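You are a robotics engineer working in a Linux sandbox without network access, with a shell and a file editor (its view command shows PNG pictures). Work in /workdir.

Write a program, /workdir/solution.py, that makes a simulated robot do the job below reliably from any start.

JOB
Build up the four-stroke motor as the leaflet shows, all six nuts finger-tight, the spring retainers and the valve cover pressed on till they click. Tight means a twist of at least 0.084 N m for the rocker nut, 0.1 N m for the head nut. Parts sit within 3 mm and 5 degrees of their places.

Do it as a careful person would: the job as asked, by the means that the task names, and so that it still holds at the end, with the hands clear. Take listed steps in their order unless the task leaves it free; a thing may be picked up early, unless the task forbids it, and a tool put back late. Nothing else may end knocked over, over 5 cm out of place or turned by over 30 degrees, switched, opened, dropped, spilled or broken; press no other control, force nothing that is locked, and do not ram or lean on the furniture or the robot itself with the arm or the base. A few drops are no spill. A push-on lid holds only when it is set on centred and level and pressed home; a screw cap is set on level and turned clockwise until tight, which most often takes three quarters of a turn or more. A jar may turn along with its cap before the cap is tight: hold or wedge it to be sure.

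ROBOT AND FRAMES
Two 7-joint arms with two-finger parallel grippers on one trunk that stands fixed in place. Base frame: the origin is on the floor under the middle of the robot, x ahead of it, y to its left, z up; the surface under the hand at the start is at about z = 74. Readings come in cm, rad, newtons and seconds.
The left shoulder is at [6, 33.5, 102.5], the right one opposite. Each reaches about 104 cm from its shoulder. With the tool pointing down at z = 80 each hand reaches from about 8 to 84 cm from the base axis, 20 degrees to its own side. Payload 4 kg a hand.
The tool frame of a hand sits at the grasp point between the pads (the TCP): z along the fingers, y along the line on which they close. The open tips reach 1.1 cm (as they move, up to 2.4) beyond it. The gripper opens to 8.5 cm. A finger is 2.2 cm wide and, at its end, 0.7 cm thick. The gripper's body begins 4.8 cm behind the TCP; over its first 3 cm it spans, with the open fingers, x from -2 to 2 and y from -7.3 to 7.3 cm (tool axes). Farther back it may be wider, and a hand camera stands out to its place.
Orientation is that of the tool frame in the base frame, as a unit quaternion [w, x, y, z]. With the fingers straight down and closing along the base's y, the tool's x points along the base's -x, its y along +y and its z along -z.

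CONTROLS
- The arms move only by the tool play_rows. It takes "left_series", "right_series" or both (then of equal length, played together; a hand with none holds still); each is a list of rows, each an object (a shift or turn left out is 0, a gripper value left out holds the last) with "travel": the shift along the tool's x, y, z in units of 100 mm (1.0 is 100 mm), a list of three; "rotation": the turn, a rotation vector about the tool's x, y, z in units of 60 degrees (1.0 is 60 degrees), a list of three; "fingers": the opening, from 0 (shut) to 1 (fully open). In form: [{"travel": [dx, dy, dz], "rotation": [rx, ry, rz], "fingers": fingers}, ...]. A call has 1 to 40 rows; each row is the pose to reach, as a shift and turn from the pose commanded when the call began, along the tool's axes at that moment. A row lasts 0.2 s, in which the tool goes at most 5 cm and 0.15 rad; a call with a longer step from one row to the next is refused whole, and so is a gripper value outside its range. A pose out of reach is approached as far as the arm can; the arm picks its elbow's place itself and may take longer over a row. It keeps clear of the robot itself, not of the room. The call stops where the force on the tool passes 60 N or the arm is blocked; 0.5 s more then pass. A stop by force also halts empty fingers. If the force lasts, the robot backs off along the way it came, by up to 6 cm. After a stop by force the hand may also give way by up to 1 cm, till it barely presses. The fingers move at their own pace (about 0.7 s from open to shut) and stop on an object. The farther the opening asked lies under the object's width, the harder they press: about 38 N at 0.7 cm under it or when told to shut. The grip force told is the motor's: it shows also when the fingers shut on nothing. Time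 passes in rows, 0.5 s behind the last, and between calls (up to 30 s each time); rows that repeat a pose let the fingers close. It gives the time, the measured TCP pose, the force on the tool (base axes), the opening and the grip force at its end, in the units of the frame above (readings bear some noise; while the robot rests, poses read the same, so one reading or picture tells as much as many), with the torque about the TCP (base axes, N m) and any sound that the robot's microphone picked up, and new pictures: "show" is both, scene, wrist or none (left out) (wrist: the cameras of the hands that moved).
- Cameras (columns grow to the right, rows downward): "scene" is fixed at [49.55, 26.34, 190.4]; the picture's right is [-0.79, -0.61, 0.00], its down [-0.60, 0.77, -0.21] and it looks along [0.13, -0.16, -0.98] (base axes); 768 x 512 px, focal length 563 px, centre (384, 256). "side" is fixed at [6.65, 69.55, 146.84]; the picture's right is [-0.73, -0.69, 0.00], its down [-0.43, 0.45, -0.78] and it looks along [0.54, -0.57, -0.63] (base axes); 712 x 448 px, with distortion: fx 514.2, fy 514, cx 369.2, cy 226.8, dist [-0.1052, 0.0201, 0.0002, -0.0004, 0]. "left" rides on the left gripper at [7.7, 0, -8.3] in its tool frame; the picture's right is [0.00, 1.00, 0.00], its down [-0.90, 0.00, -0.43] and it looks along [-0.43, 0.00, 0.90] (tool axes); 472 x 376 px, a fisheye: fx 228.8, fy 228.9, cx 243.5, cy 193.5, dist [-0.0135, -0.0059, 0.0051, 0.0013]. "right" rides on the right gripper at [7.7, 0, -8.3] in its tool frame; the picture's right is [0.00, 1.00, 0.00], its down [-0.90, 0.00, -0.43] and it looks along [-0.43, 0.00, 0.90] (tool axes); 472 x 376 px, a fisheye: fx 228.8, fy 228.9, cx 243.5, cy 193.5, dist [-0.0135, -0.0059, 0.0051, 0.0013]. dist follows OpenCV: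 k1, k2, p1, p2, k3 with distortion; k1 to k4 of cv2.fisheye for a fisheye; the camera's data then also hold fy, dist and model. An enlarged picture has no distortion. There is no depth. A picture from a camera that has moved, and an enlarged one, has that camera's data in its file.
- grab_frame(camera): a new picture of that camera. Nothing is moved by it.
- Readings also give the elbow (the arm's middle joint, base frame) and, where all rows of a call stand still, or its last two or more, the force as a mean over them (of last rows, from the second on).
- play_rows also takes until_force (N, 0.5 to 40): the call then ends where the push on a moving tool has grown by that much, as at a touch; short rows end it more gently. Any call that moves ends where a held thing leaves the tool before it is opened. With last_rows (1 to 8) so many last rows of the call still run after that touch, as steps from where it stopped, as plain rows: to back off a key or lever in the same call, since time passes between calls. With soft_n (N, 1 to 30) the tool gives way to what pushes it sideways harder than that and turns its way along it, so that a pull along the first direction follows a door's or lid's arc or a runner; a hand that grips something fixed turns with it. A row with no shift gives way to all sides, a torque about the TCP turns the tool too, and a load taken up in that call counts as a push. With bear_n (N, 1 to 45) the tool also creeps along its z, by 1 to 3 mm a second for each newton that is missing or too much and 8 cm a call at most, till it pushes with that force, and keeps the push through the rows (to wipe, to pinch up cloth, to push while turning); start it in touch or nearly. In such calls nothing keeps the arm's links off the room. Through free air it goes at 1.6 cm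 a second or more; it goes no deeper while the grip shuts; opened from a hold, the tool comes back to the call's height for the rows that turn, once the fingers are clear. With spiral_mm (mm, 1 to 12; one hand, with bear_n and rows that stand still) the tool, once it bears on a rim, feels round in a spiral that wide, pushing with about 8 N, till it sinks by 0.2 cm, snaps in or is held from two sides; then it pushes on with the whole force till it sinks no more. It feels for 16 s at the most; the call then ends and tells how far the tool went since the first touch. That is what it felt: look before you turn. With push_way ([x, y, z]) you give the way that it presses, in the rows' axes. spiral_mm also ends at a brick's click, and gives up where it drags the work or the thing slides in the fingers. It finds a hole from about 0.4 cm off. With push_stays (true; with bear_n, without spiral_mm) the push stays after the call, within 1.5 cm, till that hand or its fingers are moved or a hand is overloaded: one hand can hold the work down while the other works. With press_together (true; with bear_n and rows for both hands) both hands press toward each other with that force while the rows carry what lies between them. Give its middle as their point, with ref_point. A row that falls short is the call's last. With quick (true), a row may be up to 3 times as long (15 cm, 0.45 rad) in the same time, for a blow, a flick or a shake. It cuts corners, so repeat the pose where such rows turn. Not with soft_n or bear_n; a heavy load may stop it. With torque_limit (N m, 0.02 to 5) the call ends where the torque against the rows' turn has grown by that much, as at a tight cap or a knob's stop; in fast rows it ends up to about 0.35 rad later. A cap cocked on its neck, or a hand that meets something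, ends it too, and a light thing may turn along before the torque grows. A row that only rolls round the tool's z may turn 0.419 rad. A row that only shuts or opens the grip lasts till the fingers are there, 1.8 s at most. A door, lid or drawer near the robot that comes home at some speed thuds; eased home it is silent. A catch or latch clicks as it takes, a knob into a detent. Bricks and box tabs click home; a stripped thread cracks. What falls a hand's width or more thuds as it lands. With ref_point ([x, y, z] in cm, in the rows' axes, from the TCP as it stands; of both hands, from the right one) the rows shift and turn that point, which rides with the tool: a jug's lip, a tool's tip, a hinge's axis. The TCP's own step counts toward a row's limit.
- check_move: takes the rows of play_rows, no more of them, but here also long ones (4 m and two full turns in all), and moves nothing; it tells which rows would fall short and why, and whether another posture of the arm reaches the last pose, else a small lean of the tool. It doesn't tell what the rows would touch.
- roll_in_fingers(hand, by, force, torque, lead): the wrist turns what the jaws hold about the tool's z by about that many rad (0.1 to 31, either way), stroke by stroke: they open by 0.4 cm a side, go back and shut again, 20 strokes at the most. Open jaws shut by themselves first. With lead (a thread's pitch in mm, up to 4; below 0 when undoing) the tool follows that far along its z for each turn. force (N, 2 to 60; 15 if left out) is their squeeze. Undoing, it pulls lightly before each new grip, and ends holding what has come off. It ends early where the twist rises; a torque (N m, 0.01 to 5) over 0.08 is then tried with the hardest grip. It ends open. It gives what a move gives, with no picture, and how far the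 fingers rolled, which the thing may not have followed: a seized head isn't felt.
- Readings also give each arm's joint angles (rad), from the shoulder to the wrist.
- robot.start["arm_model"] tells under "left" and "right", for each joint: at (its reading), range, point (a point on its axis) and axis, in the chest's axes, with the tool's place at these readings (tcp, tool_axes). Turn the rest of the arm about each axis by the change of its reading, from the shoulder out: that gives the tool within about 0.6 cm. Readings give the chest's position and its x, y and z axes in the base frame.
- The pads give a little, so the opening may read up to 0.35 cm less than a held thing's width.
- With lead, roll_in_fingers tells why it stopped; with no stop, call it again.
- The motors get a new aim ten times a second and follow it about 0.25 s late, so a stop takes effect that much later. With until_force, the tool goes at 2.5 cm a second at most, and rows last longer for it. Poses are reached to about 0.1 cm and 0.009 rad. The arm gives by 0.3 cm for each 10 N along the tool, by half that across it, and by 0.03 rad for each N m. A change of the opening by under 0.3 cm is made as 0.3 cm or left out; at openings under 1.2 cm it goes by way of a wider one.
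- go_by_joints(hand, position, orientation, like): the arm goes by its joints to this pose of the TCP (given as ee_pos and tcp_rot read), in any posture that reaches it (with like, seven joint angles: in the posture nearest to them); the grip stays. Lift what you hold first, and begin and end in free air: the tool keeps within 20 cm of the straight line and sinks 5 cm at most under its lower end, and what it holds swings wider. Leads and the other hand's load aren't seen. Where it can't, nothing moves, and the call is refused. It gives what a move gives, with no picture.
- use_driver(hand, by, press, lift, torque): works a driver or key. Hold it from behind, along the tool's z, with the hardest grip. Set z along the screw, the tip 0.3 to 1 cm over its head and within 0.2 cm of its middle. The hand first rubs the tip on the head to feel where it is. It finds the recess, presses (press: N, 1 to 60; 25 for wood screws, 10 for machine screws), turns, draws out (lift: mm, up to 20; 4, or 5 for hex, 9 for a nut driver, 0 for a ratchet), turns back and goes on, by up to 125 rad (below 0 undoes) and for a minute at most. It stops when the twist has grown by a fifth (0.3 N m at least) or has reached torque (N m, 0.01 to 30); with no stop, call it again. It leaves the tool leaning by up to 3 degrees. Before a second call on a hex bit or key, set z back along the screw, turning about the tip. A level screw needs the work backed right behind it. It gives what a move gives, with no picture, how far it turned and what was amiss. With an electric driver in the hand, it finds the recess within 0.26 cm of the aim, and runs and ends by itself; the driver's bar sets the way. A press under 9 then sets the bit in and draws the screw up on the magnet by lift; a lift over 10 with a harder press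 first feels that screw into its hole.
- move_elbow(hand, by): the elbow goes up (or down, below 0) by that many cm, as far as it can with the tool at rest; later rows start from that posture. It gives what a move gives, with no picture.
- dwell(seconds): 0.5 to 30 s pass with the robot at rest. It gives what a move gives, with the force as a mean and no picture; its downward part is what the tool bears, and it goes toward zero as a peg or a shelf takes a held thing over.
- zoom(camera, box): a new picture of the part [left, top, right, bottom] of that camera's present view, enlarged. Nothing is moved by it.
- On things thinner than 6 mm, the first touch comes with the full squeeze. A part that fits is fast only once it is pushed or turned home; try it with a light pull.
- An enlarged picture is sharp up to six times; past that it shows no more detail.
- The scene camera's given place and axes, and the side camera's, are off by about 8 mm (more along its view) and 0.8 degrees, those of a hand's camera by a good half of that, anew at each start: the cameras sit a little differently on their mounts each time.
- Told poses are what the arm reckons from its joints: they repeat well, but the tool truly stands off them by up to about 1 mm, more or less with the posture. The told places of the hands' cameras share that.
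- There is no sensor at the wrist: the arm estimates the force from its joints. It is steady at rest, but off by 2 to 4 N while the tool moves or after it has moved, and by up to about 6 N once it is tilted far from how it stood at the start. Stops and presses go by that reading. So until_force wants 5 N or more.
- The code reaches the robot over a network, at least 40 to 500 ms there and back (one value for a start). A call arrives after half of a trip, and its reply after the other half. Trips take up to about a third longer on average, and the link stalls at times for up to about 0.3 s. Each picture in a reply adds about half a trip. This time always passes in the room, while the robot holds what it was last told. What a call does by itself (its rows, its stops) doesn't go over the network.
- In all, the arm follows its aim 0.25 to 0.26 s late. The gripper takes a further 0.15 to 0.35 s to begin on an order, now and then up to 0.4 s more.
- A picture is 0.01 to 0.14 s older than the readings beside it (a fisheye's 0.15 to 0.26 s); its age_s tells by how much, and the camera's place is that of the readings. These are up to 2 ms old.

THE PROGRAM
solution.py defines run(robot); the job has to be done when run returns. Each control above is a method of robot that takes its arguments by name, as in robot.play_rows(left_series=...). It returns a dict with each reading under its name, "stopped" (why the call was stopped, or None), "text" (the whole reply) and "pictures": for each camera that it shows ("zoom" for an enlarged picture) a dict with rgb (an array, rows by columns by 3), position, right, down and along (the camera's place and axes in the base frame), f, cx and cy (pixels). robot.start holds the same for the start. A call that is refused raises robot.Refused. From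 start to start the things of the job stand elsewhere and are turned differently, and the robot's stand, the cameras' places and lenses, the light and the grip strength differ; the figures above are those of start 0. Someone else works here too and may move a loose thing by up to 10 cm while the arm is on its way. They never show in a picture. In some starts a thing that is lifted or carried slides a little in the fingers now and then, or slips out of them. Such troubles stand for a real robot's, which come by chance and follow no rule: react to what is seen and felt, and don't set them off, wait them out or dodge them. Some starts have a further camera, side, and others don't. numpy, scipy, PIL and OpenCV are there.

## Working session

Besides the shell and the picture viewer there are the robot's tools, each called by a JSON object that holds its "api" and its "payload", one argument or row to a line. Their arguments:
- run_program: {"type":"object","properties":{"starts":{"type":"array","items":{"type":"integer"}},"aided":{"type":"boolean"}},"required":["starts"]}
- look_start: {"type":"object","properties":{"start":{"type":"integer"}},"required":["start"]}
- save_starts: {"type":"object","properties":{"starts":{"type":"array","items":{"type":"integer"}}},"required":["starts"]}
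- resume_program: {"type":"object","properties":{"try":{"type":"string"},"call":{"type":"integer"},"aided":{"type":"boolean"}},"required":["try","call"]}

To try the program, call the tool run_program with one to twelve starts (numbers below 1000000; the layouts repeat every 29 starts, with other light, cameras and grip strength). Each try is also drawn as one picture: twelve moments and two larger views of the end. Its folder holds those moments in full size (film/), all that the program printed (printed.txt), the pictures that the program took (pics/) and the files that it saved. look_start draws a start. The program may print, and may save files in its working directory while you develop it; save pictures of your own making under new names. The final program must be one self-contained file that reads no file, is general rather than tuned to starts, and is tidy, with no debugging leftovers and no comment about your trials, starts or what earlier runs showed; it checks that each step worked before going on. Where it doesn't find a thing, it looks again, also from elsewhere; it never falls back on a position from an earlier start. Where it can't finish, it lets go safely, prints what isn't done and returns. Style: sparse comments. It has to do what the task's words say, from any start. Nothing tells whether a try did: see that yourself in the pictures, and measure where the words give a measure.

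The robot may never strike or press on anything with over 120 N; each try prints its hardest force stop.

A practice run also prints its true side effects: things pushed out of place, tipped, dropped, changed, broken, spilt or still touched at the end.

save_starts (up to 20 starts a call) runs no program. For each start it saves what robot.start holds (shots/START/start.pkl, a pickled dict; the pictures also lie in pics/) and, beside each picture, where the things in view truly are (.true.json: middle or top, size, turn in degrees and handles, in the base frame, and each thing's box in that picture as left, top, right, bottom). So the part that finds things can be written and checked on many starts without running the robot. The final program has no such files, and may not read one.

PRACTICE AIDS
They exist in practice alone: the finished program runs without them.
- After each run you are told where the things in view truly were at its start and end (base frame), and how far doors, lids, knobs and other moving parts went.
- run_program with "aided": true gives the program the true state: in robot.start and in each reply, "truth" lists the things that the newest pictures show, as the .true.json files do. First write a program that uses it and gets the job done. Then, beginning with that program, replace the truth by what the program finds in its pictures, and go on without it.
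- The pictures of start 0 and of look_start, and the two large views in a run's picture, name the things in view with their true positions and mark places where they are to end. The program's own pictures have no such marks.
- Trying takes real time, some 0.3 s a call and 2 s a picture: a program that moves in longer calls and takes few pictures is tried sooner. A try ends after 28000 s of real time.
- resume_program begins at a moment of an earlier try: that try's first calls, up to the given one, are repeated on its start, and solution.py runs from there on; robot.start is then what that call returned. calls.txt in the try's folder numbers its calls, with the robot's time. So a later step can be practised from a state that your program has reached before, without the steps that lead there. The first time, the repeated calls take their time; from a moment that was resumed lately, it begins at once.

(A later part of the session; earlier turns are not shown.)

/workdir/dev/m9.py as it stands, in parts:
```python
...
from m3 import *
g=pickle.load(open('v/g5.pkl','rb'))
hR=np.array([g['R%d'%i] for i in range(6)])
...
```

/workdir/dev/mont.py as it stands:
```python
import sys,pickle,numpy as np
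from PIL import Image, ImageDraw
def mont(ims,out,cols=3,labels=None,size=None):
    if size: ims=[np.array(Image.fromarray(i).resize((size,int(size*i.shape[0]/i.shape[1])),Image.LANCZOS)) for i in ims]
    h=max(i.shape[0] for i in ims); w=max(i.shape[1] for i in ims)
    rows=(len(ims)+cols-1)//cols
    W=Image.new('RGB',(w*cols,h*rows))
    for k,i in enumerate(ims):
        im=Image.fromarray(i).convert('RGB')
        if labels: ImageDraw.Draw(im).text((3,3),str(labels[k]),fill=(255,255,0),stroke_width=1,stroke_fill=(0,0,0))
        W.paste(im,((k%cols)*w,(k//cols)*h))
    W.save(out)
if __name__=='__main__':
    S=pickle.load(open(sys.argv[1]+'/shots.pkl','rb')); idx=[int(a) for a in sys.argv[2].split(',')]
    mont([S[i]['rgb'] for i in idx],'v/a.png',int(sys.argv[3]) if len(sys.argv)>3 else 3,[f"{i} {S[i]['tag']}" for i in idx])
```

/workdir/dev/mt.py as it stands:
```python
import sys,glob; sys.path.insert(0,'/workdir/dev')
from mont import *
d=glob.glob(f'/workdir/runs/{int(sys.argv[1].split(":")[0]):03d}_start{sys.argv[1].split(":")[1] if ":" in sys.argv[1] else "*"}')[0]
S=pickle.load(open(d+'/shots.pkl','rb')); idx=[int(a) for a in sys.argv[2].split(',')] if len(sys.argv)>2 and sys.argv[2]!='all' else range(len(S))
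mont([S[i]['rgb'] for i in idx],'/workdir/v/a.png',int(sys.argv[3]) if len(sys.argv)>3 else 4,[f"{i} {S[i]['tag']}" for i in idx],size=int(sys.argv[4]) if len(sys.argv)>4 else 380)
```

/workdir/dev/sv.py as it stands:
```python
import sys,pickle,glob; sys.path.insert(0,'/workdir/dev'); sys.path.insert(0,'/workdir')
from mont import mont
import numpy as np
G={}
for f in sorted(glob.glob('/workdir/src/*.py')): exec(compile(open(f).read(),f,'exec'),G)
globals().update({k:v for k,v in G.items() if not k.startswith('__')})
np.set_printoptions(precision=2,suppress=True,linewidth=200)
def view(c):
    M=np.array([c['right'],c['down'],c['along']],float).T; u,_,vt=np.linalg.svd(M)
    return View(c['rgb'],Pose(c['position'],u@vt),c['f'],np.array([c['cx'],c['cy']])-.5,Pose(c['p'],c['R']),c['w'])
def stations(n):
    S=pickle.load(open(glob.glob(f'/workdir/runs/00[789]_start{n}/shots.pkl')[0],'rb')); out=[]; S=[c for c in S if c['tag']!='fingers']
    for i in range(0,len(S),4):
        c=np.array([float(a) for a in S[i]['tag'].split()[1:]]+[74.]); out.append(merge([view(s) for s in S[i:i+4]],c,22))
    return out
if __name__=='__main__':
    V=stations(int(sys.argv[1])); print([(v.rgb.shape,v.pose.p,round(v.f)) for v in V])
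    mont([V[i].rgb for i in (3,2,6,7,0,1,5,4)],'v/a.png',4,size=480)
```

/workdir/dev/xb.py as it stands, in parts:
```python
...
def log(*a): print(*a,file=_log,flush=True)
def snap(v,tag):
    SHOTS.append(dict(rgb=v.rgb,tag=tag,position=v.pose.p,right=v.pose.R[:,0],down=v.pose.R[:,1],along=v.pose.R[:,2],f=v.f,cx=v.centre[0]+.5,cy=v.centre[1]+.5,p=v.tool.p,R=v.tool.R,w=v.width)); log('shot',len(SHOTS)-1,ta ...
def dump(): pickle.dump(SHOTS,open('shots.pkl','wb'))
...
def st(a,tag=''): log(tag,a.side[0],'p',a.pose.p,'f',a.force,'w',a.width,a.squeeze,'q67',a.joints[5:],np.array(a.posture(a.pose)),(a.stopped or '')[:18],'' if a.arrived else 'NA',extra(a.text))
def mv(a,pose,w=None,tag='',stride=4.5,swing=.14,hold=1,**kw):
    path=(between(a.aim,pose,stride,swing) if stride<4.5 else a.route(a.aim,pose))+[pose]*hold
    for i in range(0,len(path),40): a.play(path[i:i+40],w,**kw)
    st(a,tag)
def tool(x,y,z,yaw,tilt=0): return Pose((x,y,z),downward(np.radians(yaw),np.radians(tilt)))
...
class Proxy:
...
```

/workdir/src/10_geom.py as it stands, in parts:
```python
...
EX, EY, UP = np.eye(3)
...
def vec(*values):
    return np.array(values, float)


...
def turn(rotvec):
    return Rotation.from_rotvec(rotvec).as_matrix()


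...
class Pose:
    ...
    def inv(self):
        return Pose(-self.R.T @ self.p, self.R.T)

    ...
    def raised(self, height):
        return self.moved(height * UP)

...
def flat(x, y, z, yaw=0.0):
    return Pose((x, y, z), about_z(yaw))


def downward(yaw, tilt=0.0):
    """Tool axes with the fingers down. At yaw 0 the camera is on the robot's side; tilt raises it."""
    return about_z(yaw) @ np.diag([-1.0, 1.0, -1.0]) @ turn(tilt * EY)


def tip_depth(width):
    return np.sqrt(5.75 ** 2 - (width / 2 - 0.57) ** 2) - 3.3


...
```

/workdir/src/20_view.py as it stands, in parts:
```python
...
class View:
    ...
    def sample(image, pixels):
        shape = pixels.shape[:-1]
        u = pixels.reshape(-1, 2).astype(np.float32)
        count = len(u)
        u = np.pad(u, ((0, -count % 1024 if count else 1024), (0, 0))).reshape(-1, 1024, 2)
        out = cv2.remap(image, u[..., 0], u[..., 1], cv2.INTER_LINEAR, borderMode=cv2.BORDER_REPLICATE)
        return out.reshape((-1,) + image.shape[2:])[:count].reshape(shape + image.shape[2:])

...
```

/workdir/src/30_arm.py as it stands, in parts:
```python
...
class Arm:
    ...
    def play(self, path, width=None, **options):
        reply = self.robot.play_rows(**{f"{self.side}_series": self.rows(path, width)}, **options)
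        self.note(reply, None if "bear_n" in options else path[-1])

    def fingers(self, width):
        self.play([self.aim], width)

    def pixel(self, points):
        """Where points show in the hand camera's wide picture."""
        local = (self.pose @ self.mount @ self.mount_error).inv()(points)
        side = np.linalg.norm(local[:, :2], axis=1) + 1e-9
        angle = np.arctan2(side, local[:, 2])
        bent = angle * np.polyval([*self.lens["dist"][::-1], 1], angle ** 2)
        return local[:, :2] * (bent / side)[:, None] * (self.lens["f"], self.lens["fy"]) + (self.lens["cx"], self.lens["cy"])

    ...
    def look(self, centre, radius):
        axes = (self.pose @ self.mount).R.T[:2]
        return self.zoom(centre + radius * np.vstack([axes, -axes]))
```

{"api": "resume_program", "payload": {
  "try": "runs/013_start0",
  "call": 83
}}

```text
start 0: the program ran to its end; ended at 235 s after 30 calls; force stops 0; side effects: none; picture: runs/016_start0/film.png
truly, at the start (base frame, cm): head gasket middle [69.7, 30.0, 75.7], turned -77.0 degrees; cylinder head middle [51.6, 23.4, 77.7], turned 83.0 degrees; guide plate middle [55.1, 46.3, 74.8], turned -82.0 degrees; push rod middle [71.9, -12.5, 80.1], turned -82.0 degrees; blue valve spring middle [71.9, 16.7, 75.2], turned 153.0 degrees; rocker arm middle [85.6, -32.7, 74.6], turned 66.0 degrees; push rod middle [72.5, -17.4, 80.1], turned -82.0 degrees; blue valve spring middle [50.5, -3.0, 75.2], turned -116.0 degrees; rocker arm middle [68.3, -5.7, 74.6], turned 33.0 degrees; head nut middle [48.4, 9.9, 74.8], turned -88.0 degrees; head nut middle [69.5, -31.4, 74.8], turned -179.0 degrees; head nut middle [56.2, -14.4, 74.8], turned -137.0 degrees; head nut middle [65.5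, -27.4, 74.8], turned -33.0 degrees; spring retainer middle [59.9, -4.7, 74.4], turned -122.0 degrees; spring retainer middle [43.6, -25.6, 74.4], turned 135.0 degrees; rocker nut middle [70.2, 3.5, 74.6], turned 12.0 degrees
truly, at the end (base frame, cm): cylinder head middle [60.3, 6.9, 87.1], turned -89.0 degrees; guide plate middle [55.1, 46.3, 74.8], turned -82.0 degrees; push rod middle [71.9, -12.5, 80.1], turned -82.0 degrees; blue valve spring middle [71.9, 16.7, 75.2], turned 153.0 degrees; rocker arm middle [85.6, -32.7, 74.6], turned 66.0 degrees; push rod middle [72.5, -17.4, 80.1], turned -82.0 degrees; blue valve spring middle [50.5, -3.0, 75.2], turned -116.0 degrees; rocker arm middle [68.3, -5.7, 74.6], turned 33.0 degrees; head nut middle [58.2, 12.2, 87.2], turned -108.0 degrees; head nut middle [69.5, -31.4, 74.8], turned -179.0 degrees; head nut middle [56.2, -14.4, 74.8], turned -137.0 degrees; head nut middle [65.5, -27.4, 74.8], turned -33.0 degrees; spring retainer middle [59.9, -4.7, 74.4], turned -122.0 degrees; spring retainer middle [43.6, -25.6, 74.4], turned 135.0 degrees; rocker nut middle [70.2, 3.5, 74.6], turned 12.0 degrees; rocker nut middle [40.1, -10.8, 74.6], turned -146.0 degrees
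```

```bash
cd /workdir && cut -c1-270 runs/016_start0/log.txt | grep -v ^shot; tail -2 runs/016_start0/calls.txt
```

```text
 l p [57.79 11.82 92.12] f [ 0.2 -0.2 -1.1] w 2.2 0.0 q67 [ 1.206 -0.309] [60.146  1.208 -0.367]   time_s: 135.3
 l p [58.2  12.09 91.99] f [ 2.  -0.5 -1.6] w 2.2 0.1 q67 [ 1.189 -0.297] [60.068  1.194 -0.354]   time_s: 136.3
 l p [58.15 12.15 90.17] f [ 1.3 -0.6  2.3] w 2.2 0.1 q67 [ 1.145 -0.297] [59.461  1.15  -0.357]   time_s: 137.5
back l p [58.17 12.12 90.2 ] f [-1.  -1.4 -0.3] w 2.2 0.0 q67 [ 1.536 -1.77 ] [59.422  1.147 -2.452]   time_s: 139.8
fwd l p [58.22 12.18 90.03] f [0.7 2.4 1.4] w 1.28 18.2 q67 [1.382 1.513] [59.259  1.135  2.07 ]   time_s: 144.8
3.283 : [0.02, -0.31, 0.07]
back l p [58.16 12.03 90.05] f [ 0.8 -0.3  2.8] w 2.24 0.1 q67 [ 1.422 -1.51 ] [59.361  1.141 -2.115]   time_s: 149.4
fwd l p [58.27 12.22 89.95] f [0.1 2.7 1.3] w 1.28 18.6 q67 [1.361 1.606] [59.26   1.134  2.143]   time_s: 154.0
6.399 : [-0.13, -0.24, 0.2]
back l p [58.15 12.05 90.02] f [-0.5  0.2  0.2] w 2.24 0.0 q67 [ 1.412 -1.443] [59.298  1.138 -2.049]   time_s: 158.6
fwd l p [58.27 12.22 89.9 ] f [0.6 0.7 1.5] w 1.28 19.4 q67 [1.377 1.59 ] [59.327  1.137  2.141]   time_s: 163.4
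9.432 : [0.18, -0.25, 0.17]
back l p [58.19 12.09 89.9 ] f [ 0.3 -0.1  0.6] w 2.24 0.1 q67 [ 1.375 -1.471] [59.281  1.136 -2.046]   time_s: 167.9
fwd l p [58.27 12.24 89.79] f [2.5 0.3 0.5] w 1.28 18.9 q67 [1.396 1.614] [59.395  1.141  2.187]   time_s: 172.7
12.517 : [0.12, -0.01, 0.03]
back l p [58.18 12.12 89.82] f [ 0.1 -0.7  0.7] w 2.24 0.1 q67 [ 1.384 -1.431] [59.181  1.13  -2.017]   time_s: 177.3
fwd l p [58.27 12.22 89.72] f [1.7 0.4 0.5] w 1.32 18.1 q67 [1.363 1.634] [59.325  1.136  2.176]   time_s: 182.7
15.581999999999999 : [0.17, -0.13, 0.09]
back l p [58.17 12.09 89.79] f [ 1.1 -1.   1.8] w 2.24 0.0 q67 [ 1.4   -1.424] [59.195  1.13  -2.025]   time_s: 187.0
fwd l p [58.17 12.13 89.73] f [ 0.2 -0.5  1.4] w 1.28 18.6 q67 [ 1.22  -1.031] [59.291  1.136 -1.404] stopped in row 3 ( NA time_s: 189.4 | stopped in row 3 (left hand): the torque grew by the amount asked; the commanded pose is now the measured one
15.975 : [0.08, -0.11, 0.13]
back l p [58.15 12.11 89.78] f [0.4 0.4 0.6] w 2.24 0.1 q67 [ 1.541 -1.756] [59.242  1.134 -2.456]   time_s: 191.3
fwd l p [58.23 12.19 89.65] f [3.1 0.6 3.7] w 1.28 19.5 q67 [1.34  1.539] [59.27   1.133  2.058]   time_s: 196.4
19.27 : [0.28, 0.04, 0.06]
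back l p [58.17 12.08 89.65] f [-0.2  1.5  1.2] w 2.24 0.1 q67 [ 1.395 -1.532] [59.212  1.13  -2.133]   time_s: 200.9
fwd l p [58.24 12.22 89.55] f [1.8 0.1 0.3] w 1.32 18.9 q67 [1.407 1.566] [59.176  1.127  2.147]   time_s: 205.7
22.368 : [0.32, 0.01, 0.14]
back l p [58.19 12.07 89.55] f [1.4 0.1 1.4] w 2.24 0.1 q67 [ 1.351 -1.48 ] [59.16   1.126 -2.042]   time_s: 210.2
fwd l p [58.25 12.21 89.47] f [ 1.6  1.9 -0.4] w 1.28 18.4 q67 [1.365 1.642] [59.241  1.13   2.189]   time_s: 215.1
25.49 : [0.01, -0.11, -0.01]
back l p [58.21 12.09 89.5 ] f [-0.9  1.   0.8] w 2.24 0.0 q67 [ 1.395 -1.403] [59.209  1.128 -2.004]   time_s: 219.5
fwd l p [58.22 12.14 89.43] f [ 2.  -0.7  0. ] w 1.28 18.8 q67 [1.161 0.67 ] [59.219  1.128  0.892] stopped in row 10  NA time_s: 223.5 | stopped in row 10 (left hand): the torque grew by the amount asked; the commanded pose is now the measured one
27.563 : [-0.01, 0.18, 0.11]
roll l p [58.23 12.13 89.45] f [-0.5 -0.1  0.2] w 2.0 0.0 q67 [1.162 0.716] [59.248  1.13   0.943] the twist at the w NA time_s: 234.8 | fingers rolled: 0.035 | strokes: 2 | stopped: the twist at the wrist rose to the torque asked for
112 223.5 s zoom
113 234.8 s roll_in_fingers
```

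```bash
cd /workdir
cat >> dev/xb.py <<'E'
def lower(a,pose,force=6,stride=.15,tag='lower'):
    for i in range(4):
        f0=a.force[2]; mv(a,pose,stride=stride,until_force=force,tag=tag,hold=0)
        if not a.stopped or a.force[2]-f0>2.5: break
def attips(P,yaw,w,tilt=0):
    R=downward(np.radians(yaw),np.radians(tilt)); return Pose(np.array(P,float)-R[:,2]*tip_depth(w),R)
E
cat > dev/e12.py <<'E'
def run(robot):
    robot=Proxy(robot); L=Arm(robot,'left'); Rr=Arm(robot,'right')
    M=flat(62.03,6.97,86.4,np.radians(-89.5))
    try:
        mv(L,L.aim.raised(8))
        P=flat(55.1,46.3,74,np.radians(-82))@Pose((0,-1.25,0)); G=attips(P((0,.75,.5)),98,.3)
        mv(L,Pose((*G.p[:2],97),G.R),1.6); mv(L,G.raised(3)); mv(L,G,stride=1); snap(L.look(P.p+UP,4),'plate')
        L.fingers(0); st(L,'grip'); held=L.pose.inv()@P; mv(L,L.aim.raised(20)); snap(L.look((L.pose@held).p,4),'held')
        T=M.raised(1.4)@held.inv(); mv(L,T.raised(5)); mv(L,T.raised(3.4),stride=1); snap(L.look((L.pose@held).p,4),'over')
        lower(L,T.raised(-.1)); log(T.p); snap(L.look((L.pose@held).p,4),'down')
        if L.pose.p[2]>T.p[2]+.3: L.play([L.aim]*2,bear_n=8,spiral_mm=3); st(L,'spiral')
        L.fingers(1.0); mv(L,L.aim.raised(8)); snap(L.look(M.p+2*UP,5),'placed')
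        P=flat(50.46,-3.0,74); G=attips(P((0,0,1.3)),180,2)
        mv(L,Pose((*G.p[:2],97),G.R),3.2); mv(L,G.raised(3)); mv(L,G,stride=1); snap(L.look(P.p+UP,3),'spring')
        L.fingers(1.7); st(L,'grip'); held=L.pose.inv()@P; mv(L,L.aim.raised(20)); snap(L.look((L.pose@held).p,3),'held')
        T=flat(*M((1.9,-2.6,0)))@held.inv(); mv(L,T.raised(5)); mv(L,T.raised(3.6),stride=1); snap(L.look((L.pose@held).p,3),'over')
        lower(L,T.raised(-.1)); log(T.p); snap(L.look((L.pose@held).p+UP,3),'down')
        L.fingers(2.5); mv(L,L.aim.raised(8))
        P=flat(59.9,-4.7,74); G=attips(P((0,0,.2)),180,2.1)
        mv(L,Pose((*G.p[:2],97),G.R),3.2); mv(L,G.raised(3)); mv(L,G,stride=1); snap(L.look(P.p,3),'ret')
        L.fingers(0); st(L,'grip'); held=L.pose.inv()@P; mv(L,L.aim.raised(20)); snap(L.look((L.pose@held).p,3),'held')
        T=flat(*M((1.9,-2.6,2.4)))@held.inv(); mv(L,T.raised(3)); mv(L,T.raised(1.3),stride=1); snap(L.look((L.pose@held).p,3),'over')
        lower(L,T); log(T.p); snap(L.look((L.pose@held).p,3),'down')
        if L.pose.p[2]>T.p[2]+.7: L.play([L.aim]*2,bear_n=8,spiral_mm=3); st(L,'spiral'); snap(L.look((L.pose@held).p,3),'spiral')
        for i in range(12):
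            L.play([L.aim.raised(-.15)]*2); st(L,'press')
            if L.force[2]>32: break
        snap(L.look((L.pose@held).p,3),'pressed')
        L.fingers(2.7); st(L); snap(L.look((L.pose@held).p,3),'released'); mv(L,L.aim.raised(8)); snap(L.look(M.p+2*UP,5),'placed')
    finally: dump()
E
cat src/10_geom.py src/20_view.py src/30_arm.py dev/xb.py dev/e12.py > solution.py
```

```text
(no output)
```

{"api": "resume_program", "payload": {
  "try": "runs/016_start0",
  "call": 113
}}

```text
start 0: the program ran to its end; ended at 308 s after 64 calls; force stops 0; side effects: none; picture: runs/017_start0/film.png
truly, at the start (base frame, cm): head gasket middle [69.7, 30.0, 75.7], turned -77.0 degrees; cylinder head middle [51.6, 23.4, 77.7], turned 83.0 degrees; guide plate middle [55.1, 46.3, 74.8], turned -82.0 degrees; push rod middle [71.9, -12.5, 80.1], turned -82.0 degrees; blue valve spring middle [71.9, 16.7, 75.2], turned 153.0 degrees; rocker arm middle [85.6, -32.7, 74.6], turned 66.0 degrees; push rod middle [72.5, -17.4, 80.1], turned -82.0 degrees; blue valve spring middle [50.5, -3.0, 75.2], turned -116.0 degrees; rocker arm middle [68.3, -5.7, 74.6], turned 33.0 degrees; head nut middle [48.4, 9.9, 74.8], turned -88.0 degrees; head nut middle [69.5, -31.4, 74.8], turned -179.0 degrees; head nut middle [56.2, -14.4, 74.8], turned -137.0 degrees; head nut middle [65.5, -27.4, 74.8], turned -33.0 degrees; spring retainer middle [59.9, -4.7, 74.4], turned -122.0 degrees; spring retainer middle [43.6, -25.6, 74.4], turned 135.0 degrees; rocker nut middle [70.2, 3.5, 74.6], turned 12.0 degrees
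truly, at the end (base frame, cm): cylinder head middle [60.3, 7.0, 87.1], turned -89.0 degrees; guide plate middle [56.8, 52.7, 74.8], turned -81.0 degrees; push rod middle [71.9, -12.5, 80.1], turned -82.0 degrees; blue valve spring middle [71.9, 16.7, 75.2], turned 153.0 degrees; rocker arm middle [85.6, -32.7, 74.6], turned 66.0 degrees; push rod middle [72.5, -17.4, 80.1], turned -82.0 degrees; blue valve spring middle [59.5, 5.1, 87.6], turned -108.0 degrees; rocker arm middle [68.3, -5.7, 74.6], turned 33.0 degrees; head nut middle [58.2, 12.2, 87.2], turned -108.0 degrees; head nut middle [69.5, -31.4, 74.8], turned -179.0 degrees; head nut middle [56.2, -14.4, 74.8], turned -137.0 degrees; head nut middle [65.5, -27.4, 74.8], turned -33.0 degrees; spring retainer middle [59.9, -4.7, 74.4], turned -122.0 degrees; spring retainer middle [43.6, -25.6, 74.4], turned 135.0 degrees; rocker nut middle [70.2, 3.5, 74.6], turned 12.0 degrees; rocker nut middle [40.1, -10.8, 74.6], turned -146.0 degrees
```

```bash
cd /workdir && sed -E 's/q67 \[[^]]*\] \[[^]]*\]//; s/stopped in row [0-9]+ \(left hand\): the force on the tool changed.*//' runs/017_start0/log.txt | cut -c1-200 | grep -v '^shot\|^ l'; tail -2 runs/017_start0/calls.txt;  python3 dev/mt.py 17 all 6 300
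```

```text
grip l p [54.68 46.26 76.97] f [ 0.8 -0.2  1.9] w 0.0 28.5    time_s: 244.4
lower l p [62.85  6.99 90.7 ] f [ 0.5 -1.8  0.5] w 0.0 28.8    time_s: 255.7
[62.858  6.996 90.77 ]
grip l p [50.45 -2.96 77.72] f [2.8 1.2 0.5] w 2.0 18.0    time_s: 266.2
lower l p [59.4   5.07 90.07] f [-1.   0.2  3.8] w 1.96 17.0    time_s: 276.6
[59.437  5.087 90.12 ]
grip l p [59.82 -6.11 78.54] f [ 1.5 -1.6  0.5] w 0.0 31.0   NA time_s: 285.9 | stops so far: 1
lower l p [59.49  3.6  93.35] f [ 0.8 -1.2  1.2] w 0.0 30.6    time_s: 293.0 | stops so far: 1
[59.367  3.637 93.34 ]
press l p [59.53  3.61 93.27] f [ 1.6 -1.   1. ] w 0.0 30.2    time_s: 294.1 | stops so far: 1
press l p [59.47  3.62 93.03] f [ 0.7 -1.2  0.8] w 0.0 30.6    time_s: 295.1 | stops so far: 1
press l p [59.5   3.6  92.95] f [ 0.5 -2.1 -0.1] w 0.0 30.4    time_s: 296.0 | stops so far: 1
press l p [59.52  3.63 92.76] f [ 1.1 -1.5  1.9] w 0.0 30.8    time_s: 297.0 | stops so far: 1
press l p [59.52  3.61 92.63] f [ 1.5 -1.4  1.1] w 0.0 31.0    time_s: 298.0 | stops so far: 1
press l p [59.53  3.61 92.49] f [ 1.4 -0.2  1.7] w 0.0 30.8    time_s: 298.9 | stops so far: 1
press l p [59.55  3.58 92.35] f [ 2.  -0.4  2.2] w 0.0 30.4    time_s: 299.9 | stops so far: 1
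press l p [59.55  3.6  92.14] f [ 1.7 -1.3  1.6] w 0.0 30.3    time_s: 300.9 | stops so far: 1
press l p [59.55  3.6  92.05] f [ 1.6 -1.7  1.1] w 0.0 30.9    time_s: 301.9 | stops so far: 1
press l p [59.54  3.6  91.84] f [ 1.  -0.9  0.5] w 0.0 31.0    time_s: 302.9 | stops so far: 1
press l p [59.56  3.62 91.73] f [ 0.8 -0.7  2.3] w 0.0 30.4    time_s: 303.8 | stops so far: 1
press l p [59.55  3.62 91.53] f [ 1.6 -0.5  2.3] w 0.0 29.8    time_s: 304.8 | stops so far: 1
176 307.6 s play_rows
177 307.6 s zoom
```

View /workdir/v/a.png

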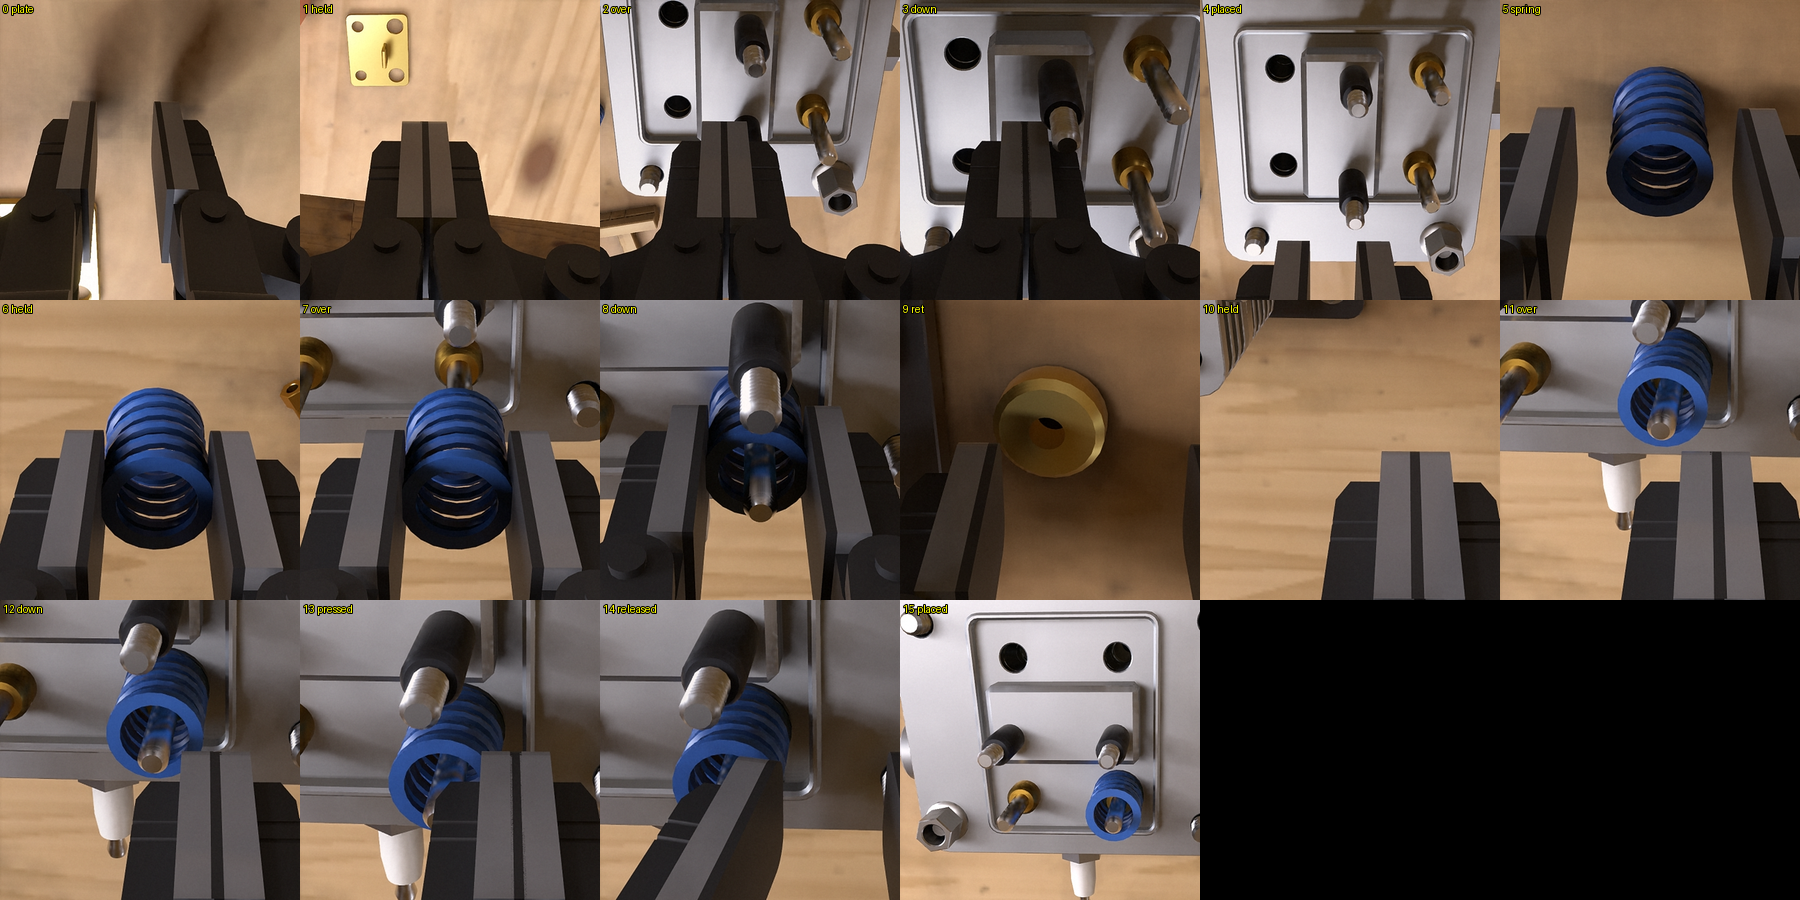

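```bash
cd /workdir && cat > dev/e13.py <<'E'
def run(robot):
    robot=Proxy(robot); L=Arm(robot,'left'); Rr=Arm(robot,'right')
    try:
        mv(L,tool(46,10,100,90),1.3)
        mv(Rr,tool(46,-28,104,270,0)); mv(Rr,tool(46,-22,101,270,-65)); log(Rr.pose.R,(Rr.pose@Rr.mount).p)
        mv(Rr,tool(46,-22,104,90,0)) if 0 else None
        for yaw,w in ((90,1.3),(180,1.3),(180,4.),(270,1.3)):
            mv(L,tool(46,10,100,yaw),w)
            for c,r in ((L.pose((0,0,-2)),7),(L.pose((0,0,-10)),16)):
                v=Rr.look(c,r); v.tool=L.pose; snap(v,f'{yaw} {w}')
    finally: dump()
E
python3 - <<'E'
import sys; sys.path.insert(0,'/workdir/dev')
from sv import *
for y,t in ((270,-65),(270,65),(90,65),(90,-65)):
    R=downward(np.radians(y),np.radians(t)); print(y,t,'z',R[:,2],'x',R[:,0],'view',R@vec(-.43,0,.9))
E
```

```text
270 -65 z [-0.   -0.91 -0.42] x [ 0.    0.42 -0.91] view [-0.   -1.    0.01]
270 65 z [ 0.    0.91 -0.42] x [0.   0.42 0.91] view [ 0.    0.63 -0.77]
90 65 z [-0.   -0.91 -0.42] x [-0.   -0.42  0.91] view [-0.   -0.63 -0.77]
90 -65 z [ 0.    0.91 -0.42] x [-0.   -0.42 -0.91] view [0.   1.   0.01]
```

```bash
cd /workdir && sed -i 's/mv(Rr,tool(46,-28,104,270,0)); mv(Rr,tool(46,-22,101,270,-65))/mv(Rr,tool(46,-25,106,90,0)); mv(Rr,tool(46,-12,107,90,-65))/' dev/e13.py && cat src/10_geom.py src/20_view.py src/30_arm.py dev/xb.py dev/e13.py > solution.py
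```

```text
(no output)
```

{"api": "run_program", "payload": {
  "starts": [0]
}}

```text
start 0: the program ran to its end; ended at 24 s after 15 calls; force stops 0; side effects: none; picture: runs/018_start0/film.png
truly, at the start (base frame, cm): head gasket middle [69.7, 30.0, 75.7], turned -77.0 degrees; cylinder head middle [51.6, 23.4, 77.7], turned 83.0 degrees; guide plate middle [55.1, 46.3, 74.8], turned -82.0 degrees; push rod middle [71.9, -12.5, 80.1], turned -82.0 degrees; blue valve spring middle [71.9, 16.7, 75.2], turned 153.0 degrees; rocker arm middle [85.6, -32.7, 74.6], turned 66.0 degrees; push rod middle [72.5, -17.4, 80.1], turned -82.0 degrees; blue valve spring middle [50.5, -3.0, 75.2], turned -116.0 degrees; rocker arm middle [68.3, -5.7, 74.6], turned 33.0 degrees; head nut middle [48.4, 9.9, 74.8], turned -88.0 degrees; head nut middle [69.5, -31.4, 74.8], turned -179.0 degrees; head nut middle [56.2, -14.4, 74.8], turned -137.0 degrees; head nut middle [65.5, -27.4, 74.8], turned -33.0 degrees; spring retainer middle [59.9, -4.7, 74.4], turned -122.0 degrees; spring retainer middle [43.6, -25.6, 74.4], turned 135.0 degrees; rocker nut middle [70.2, 3.5, 74.6], turned 12.0 degrees
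truly, at the end (base frame, cm): head gasket middle [69.7, 30.0, 75.7], turned -77.0 degrees; cylinder head middle [51.6, 23.4, 77.7], turned 83.0 degrees; guide plate middle [55.1, 46.3, 74.8], turned -82.0 degrees; push rod middle [71.9, -12.5, 80.1], turned -82.0 degrees; blue valve spring middle [71.9, 16.7, 75.2], turned 153.0 degrees; rocker arm middle [85.6, -32.7, 74.6], turned 66.0 degrees; push rod middle [72.5, -17.4, 80.1], turned -82.0 degrees; blue valve spring middle [50.5, -3.0, 75.2], turned -116.0 degrees; rocker arm middle [68.3, -5.7, 74.6], turned 33.0 degrees; head nut middle [48.4, 9.9, 74.8], turned -88.0 degrees; head nut middle [69.5, -31.4, 74.8], turned -179.0 degrees; head nut middle [56.2, -14.4, 74.8], turned -137.0 degrees; head nut middle [65.5, -27.4, 74.8], turned -33.0 degrees; spring retainer middle [59.9, -4.7, 74.4], turned -122.0 degrees; spring retainer middle [43.6, -25.6, 74.4], turned 135.0 degrees; rocker nut middle [70.2, 3.5, 74.6], turned 12.0 degrees
```

```bash
cd /workdir && cut -c1-200 runs/018_start0/log.txt | grep -v ^shot | head -8; cat > dev/g1.py <<'E'
import sys; sys.path.insert(0,'/workdir/dev')
from sv import *
S=pickle.load(open('runs/018_start0/shots.pkl','rb')); g=pickle.load(open('v/g5.pkl','rb')); h=np.array([g['R%d'%i] for i in range(6)])
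def plane(c,axis,half,zc,off):
    v=view(c); v.pose=v.pose@Pose(h[:3],turn(h[3:])); n=620; a=(np.arange(n)-n/2)*2*half/n; A,B=np.meshgrid(a,a+zc)
    P=np.stack([A,0*A+off,B] if axis==0 else [0*A+off,A,B],-1); im=v.sample(v.rgb,v.pixel(v.tool(P))); im=(255*(im/255.)**.55).astype(np.uint8)
    st=1 if half<8 else 2
    for k in range(-40,40,st):
        i=int(round(k*n/2/half+n/2)); j=int(round((k-zc)*n/2/half+n/2)); col=(255,255,0) if k==0 else (0,255,255)
        if 0<=i<n: im[::4,i]=col; cv2.putText(im,str(k),(i+2,10),0,.35,(255,255,0))
        if 0<=j<n: im[j,::4]=col; cv2.putText(im,str(k),(2,j-2),0,.35,(255,255,0))
    print(v.tool.inv()(v.pose.p)); return im
mont([plane(S[2],1,7,-3,1),plane(S[0],0,7,-3,0),plane(S[1],0,15,-10,0)],'v/a.png',3)
E
python3 dev/g1.py
```

```text
 l p [46.    9.94 99.97] f [-1.   0.7  1.3] w 1.24 0.0 q67 [1.244 0.934] [54.484  1.242  1.035]   time_s: 3.4
 r p [ 46.01 -25.   105.99] f [-0.1  0.4  1. ] w 8.52 0.1 q67 [ 1.361 -1.731] [53.475  1.362  1.777]   time_s: 11.6
 r p [ 45.97 -12.   107.01] f [2.2 0.  0.5] w 8.52 0.0 q67 [ 1.412 -0.843] [44.372  1.399  0.851]   time_s: 14.2
[[ 0.002 -1.    -0.003]
 [-0.427 -0.003  0.904]
 [-0.904 -0.    -0.427]] [ 45.974 -22.778 103.543]
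 l p [46.    9.96 99.99] f [ 0.6 -0.2  1.5] w 1.24 0.1 q67 [1.244 0.935] [54.486  1.242  1.037]   time_s: 15.1
 l p [ 46.01   9.96 100.  ] f [ 0.6 -0.4  1. ] w 1.24 0.0 q67 [ 1.239 -0.504] [54.517  1.243 -0.528]   time_s: 18.7
[-0.22 33.08 -3.23]
[33.08  0.32 -3.31]
[33.08  0.32 -3.31]
```

View /workdir/v/a.png

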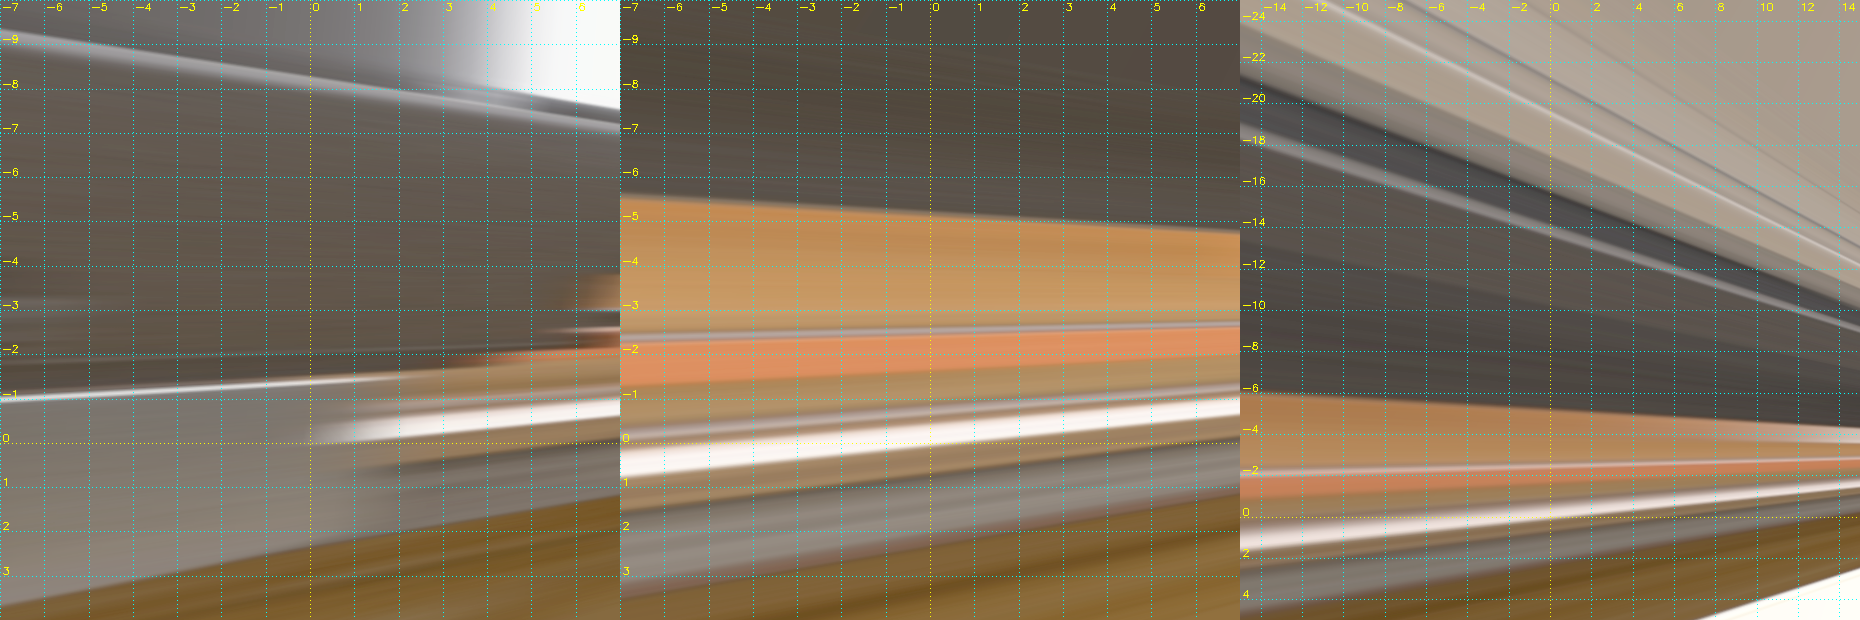

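```bash
cd /workdir && sed -i 's/mont(\[plane.*/mont([plane(S[0],1,7,-3,1),plane(S[2],0,7,-3,1.3),plane(S[3],0,15,-10,0)],"v\/a.png",3)/' dev/g1.py && python3 dev/g1.py
```

```text
[33.08  0.32 -3.31]
[-0.22 33.08 -3.23]
[-0.22 33.08 -3.23]
```

View /workdir/v/a.png

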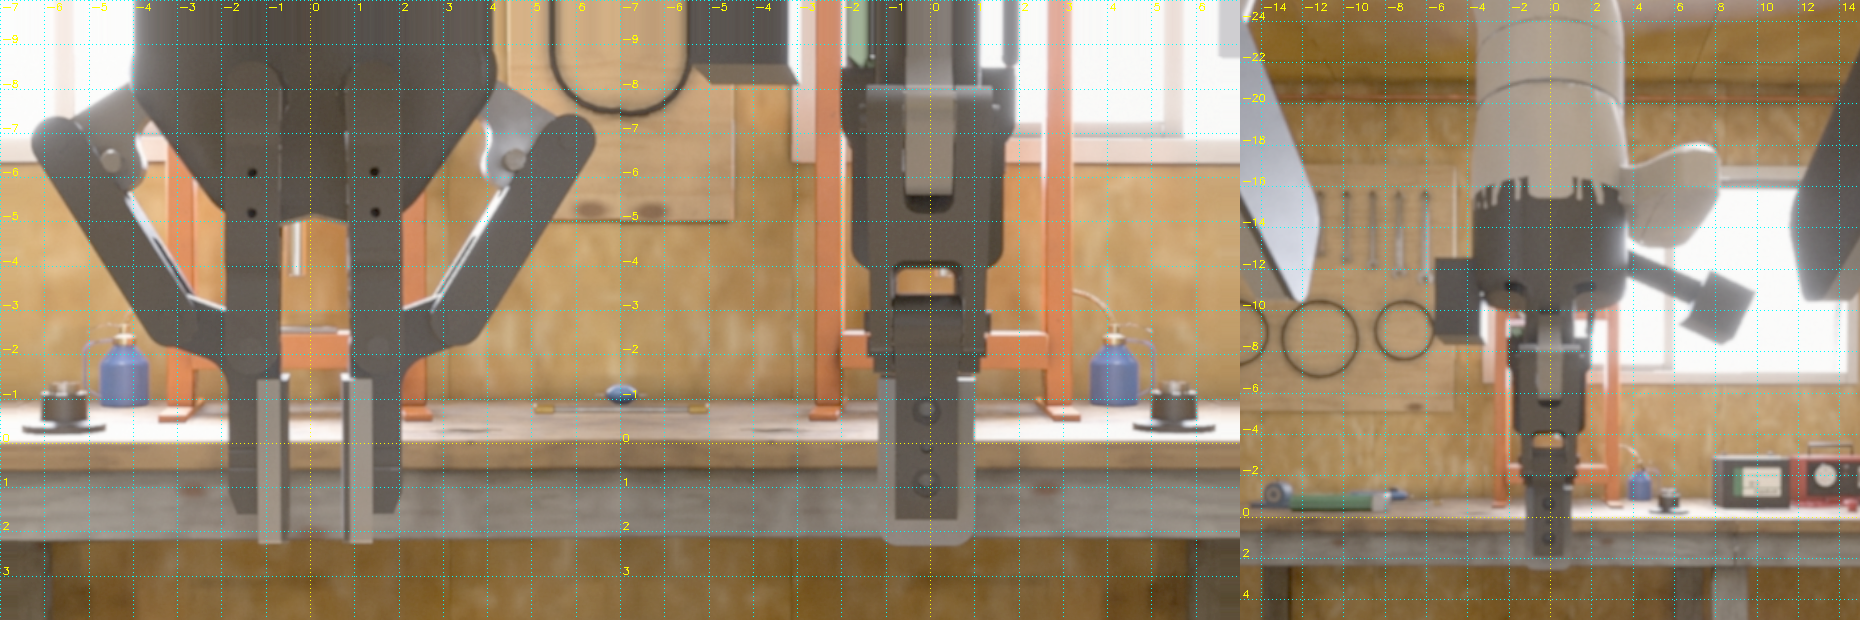

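```bash
cd /workdir
cat > dev/e14.py <<'E'
def run(robot):
    robot=Proxy(robot); L=Arm(robot,'left'); Rr=Arm(robot,'right')
    M=flat(62.03,6.97,86.4,np.radians(-89.5))
    try:
        P=flat(56.8,52.7,74,np.radians(-81))@Pose((0,-1.25,0)); G=attips(P((0,.75,.5)),99,.3)
        mv(L,Pose((*G.p[:2],97),G.R),1.6); mv(L,G.raised(3)); mv(L,G,stride=1); snap(L.look(P.p+UP,4),'plate')
        L.fingers(0); st(L,'grip'); held=L.pose.inv()@P; mv(L,L.aim.raised(20)); snap(L.look((L.pose@held).p,4),'held')
        T=M.raised(1.4)@held.inv(); mv(L,T.raised(5)); mv(L,T.raised(3.4),stride=1); snap(L.look((L.pose@held).p,4),'over')
        lower(L,T.raised(-.1)); log(T.p); snap(L.look((L.pose@held).p,4),'down')
        if L.pose.p[2]>T.p[2]+.3: L.play([L.aim]*2,bear_n=8,spiral_mm=3); st(L,'spiral')
        L.fingers(1.0); st(L,'open'); mv(L,L.aim.raised(8)); snap(L.look(M.p+2*UP,5),'placed')
        P=flat(59.9,-4.7,74); G=attips(P((0,0,.15)),90,2.1)
        mv(L,Pose((*G.p[:2],97),G.R),3.2); mv(L,G.raised(3)); mv(L,G,stride=1); snap(L.look(P.p,3),'ret')
        L.fingers(0); st(L,'grip'); held=L.pose.inv()@P; mv(L,L.aim.raised(20)); snap(L.look((L.pose@held).p,3),'held')
        T=flat(*M((1.9,-2.6,2.4)),np.pi/2)@held.inv(); mv(L,T.raised(3)); mv(L,T.raised(1.3),stride=1); snap(L.look((L.pose@held).p,3),'over')
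        lower(L,T); log(T.p); snap(L.look((L.pose@held).p,3),'down')
        if L.pose.p[2]>T.p[2]+.7: L.play([L.aim]*2,bear_n=8,spiral_mm=3); st(L,'spiral'); snap(L.look((L.pose@held).p,3),'spiral')
        for i in range(12):
            L.play([L.aim.raised(-.15)]*2); st(L,'press')
            if L.force[2]>32: break
        snap(L.look((L.pose@held).p,3),'pressed')
        L.fingers(2.7); st(L,'open'); snap(L.look((L.pose@held).p,3),'released'); mv(L,L.aim.raised(8)); snap(L.look(M.p+2*UP,5),'placed')
    finally: dump()
E
cat > dev/lg.sh <<'E'
sed -E 's/q67 \[[^]]*\] \[[^]]*\]//; s/stopped in row [0-9]+ \((left|right) hand\): the force on the tool changed[^|]*//; s/stops so far: [0-9]+//' /workdir/runs/$(printf %03d $1)_start*/log.txt | cut -c1-${2:-200} | grep -v '^shot\|^ [lr] '; tail -1 /workdir/runs/$(printf %03d $1)_start*/calls.txt
E
cat src/10_geom.py src/20_view.py src/30_arm.py dev/xb.py dev/e14.py > solution.py
```

```text
(no output)
```

{"api": "resume_program", "payload": {
  "try": "runs/017_start0",
  "call": 176
}}

```text
start 0: the program ran to its end; ended at 361 s after 49 calls; force stops 0; side effects: none; picture: runs/019_start0/film.png
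truly, at the start (base frame, cm): head gasket middle [69.7, 30.0, 75.7], turned -77.0 degrees; cylinder head middle [51.6, 23.4, 77.7], turned 83.0 degrees; guide plate middle [55.1, 46.3, 74.8], turned -82.0 degrees; push rod middle [71.9, -12.5, 80.1], turned -82.0 degrees; blue valve spring middle [71.9, 16.7, 75.2], turned 153.0 degrees; rocker arm middle [85.6, -32.7, 74.6], turned 66.0 degrees; push rod middle [72.5, -17.4, 80.1], turned -82.0 degrees; blue valve spring middle [50.5, -3.0, 75.2], turned -116.0 degrees; rocker arm middle [68.3, -5.7, 74.6], turned 33.0 degrees; head nut middle [48.4, 9.9, 74.8], turned -88.0 degrees; head nut middle [69.5, -31.4, 74.8], turned -179.0 degrees; head nut middle [56.2, -14.4, 74.8], turned -137.0 degrees; head nut middle [65.5, -27.4, 74.8], turned -33.0 degrees; spring retainer middle [59.9, -4.7, 74.4], turned -122.0 degrees; spring retainer middle [43.6, -25.6, 74.4], turned 135.0 degrees; rocker nut middle [70.2, 3.5, 74.6], turned 12.0 degrees
truly, at the end (base frame, cm): cylinder head middle [60.3, 6.9, 87.1], turned -89.0 degrees; guide plate middle [56.6, 52.7, 74.8], turned -81.0 degrees; push rod middle [71.9, -12.5, 80.1], turned -82.0 degrees; blue valve spring middle [71.9, 16.7, 75.2], turned 153.0 degrees; rocker arm middle [85.6, -32.7, 74.6], turned 66.0 degrees; push rod middle [72.5, -17.4, 80.1], turned -82.0 degrees; blue valve spring middle [59.5, 5.1, 87.6], turned -116.0 degrees; rocker arm middle [68.3, -5.7, 74.6], turned 33.0 degrees; head nut middle [58.2, 12.2, 87.2], turned -108.0 degrees; head nut middle [69.5, -31.4, 74.8], turned -179.0 degrees; head nut middle [56.2, -14.4, 74.8], turned -137.0 degrees; head nut middle [65.5, -27.4, 74.8], turned -33.0 degrees; spring retainer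 middle [59.9, -4.7, 74.4], turned -122.0 degrees; spring retainer middle [43.6, -25.6, 74.4], turned 135.0 degrees; rocker nut middle [70.2, 3.5, 74.6], turned 12.0 degrees; rocker nut middle [40.1, -10.8, 74.6], turned -146.0 degrees
```

```bash
cd /workdir && sh dev/lg.sh 19; python3 dev/mt.py 19 all 6 300
```

```text
grip l p [56.26 52.6  77.09] f [0.9 0.3 2.4] w 0.28 32.9    time_s: 316.3 | 
lower l p [62.7   7.   90.75] f [0.6 1.4 0.5] w 0.0 30.2    time_s: 327.7 | 
[62.731  6.962 90.89 ]
open l p [62.7   6.99 90.75] f [0.7 1.5 0.4] w 1.0 0.1    time_s: 328.9 | 
grip l p [60.01 -4.58 77.98] f [-5.6  5.9 21.8] w 0.0 31.0    time_s: 336.4 | 
lower l p [59.32  5.23 92.68] f [1.  0.6 1.2] w 0.0 30.7    time_s: 345.4 | 
[59.327  5.157 92.78 ]
press l p [59.31  5.21 92.55] f [1.9 0.7 1.2] w 0.0 30.3    time_s: 346.5 | 
press l p [59.35  5.21 92.41] f [ 0.3 -0.4  1.5] w 0.0 30.7    time_s: 347.5 | 
press l p [59.34  5.2  92.25] f [0.8 0.3 1.6] w 0.0 30.5    time_s: 348.4 | 
press l p [59.34  5.19 92.15] f [1.2 0.1 4.9] w 0.0 30.8    time_s: 349.4 | 
press l p [59.34  5.19 92.15] f [0.8 0.5 6.8] w 0.0 30.5    time_s: 350.4 | 
press l p [59.34  5.19 92.14] f [0.3 0.7 8.3] w 0.0 30.5    time_s: 351.4 | 
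press l p [59.34  5.2  92.14] f [-0.6  1.2 11. ] w 0.0 30.3   NA time_s: 352.4 | 
press l p [59.34  5.2  92.14] f [-0.9  1.6 12.4] w 0.0 30.7    time_s: 353.4 | 
press l p [59.33  5.2  92.14] f [-1.8  2.1 15. ] w 0.0 30.6   NA time_s: 354.4 | 
press l p [59.33  5.2  92.14] f [-2.3  2.3 16.5] w 0.0 30.7    time_s: 355.3 | 
press l p [59.33  5.2  92.14] f [-3.1  2.7 19.1] w 0.0 30.6   NA time_s: 356.3 | 
press l p [59.33  5.2  92.13] f [-2.   1.8 20. ] w 0.0 30.3    time_s: 357.3 | 
open l p [59.31  5.21 92.13] f [ 1.1 -0.1  2.3] w 2.68 0.1    time_s: 359.2 | 
225 360.5 s zoom
```

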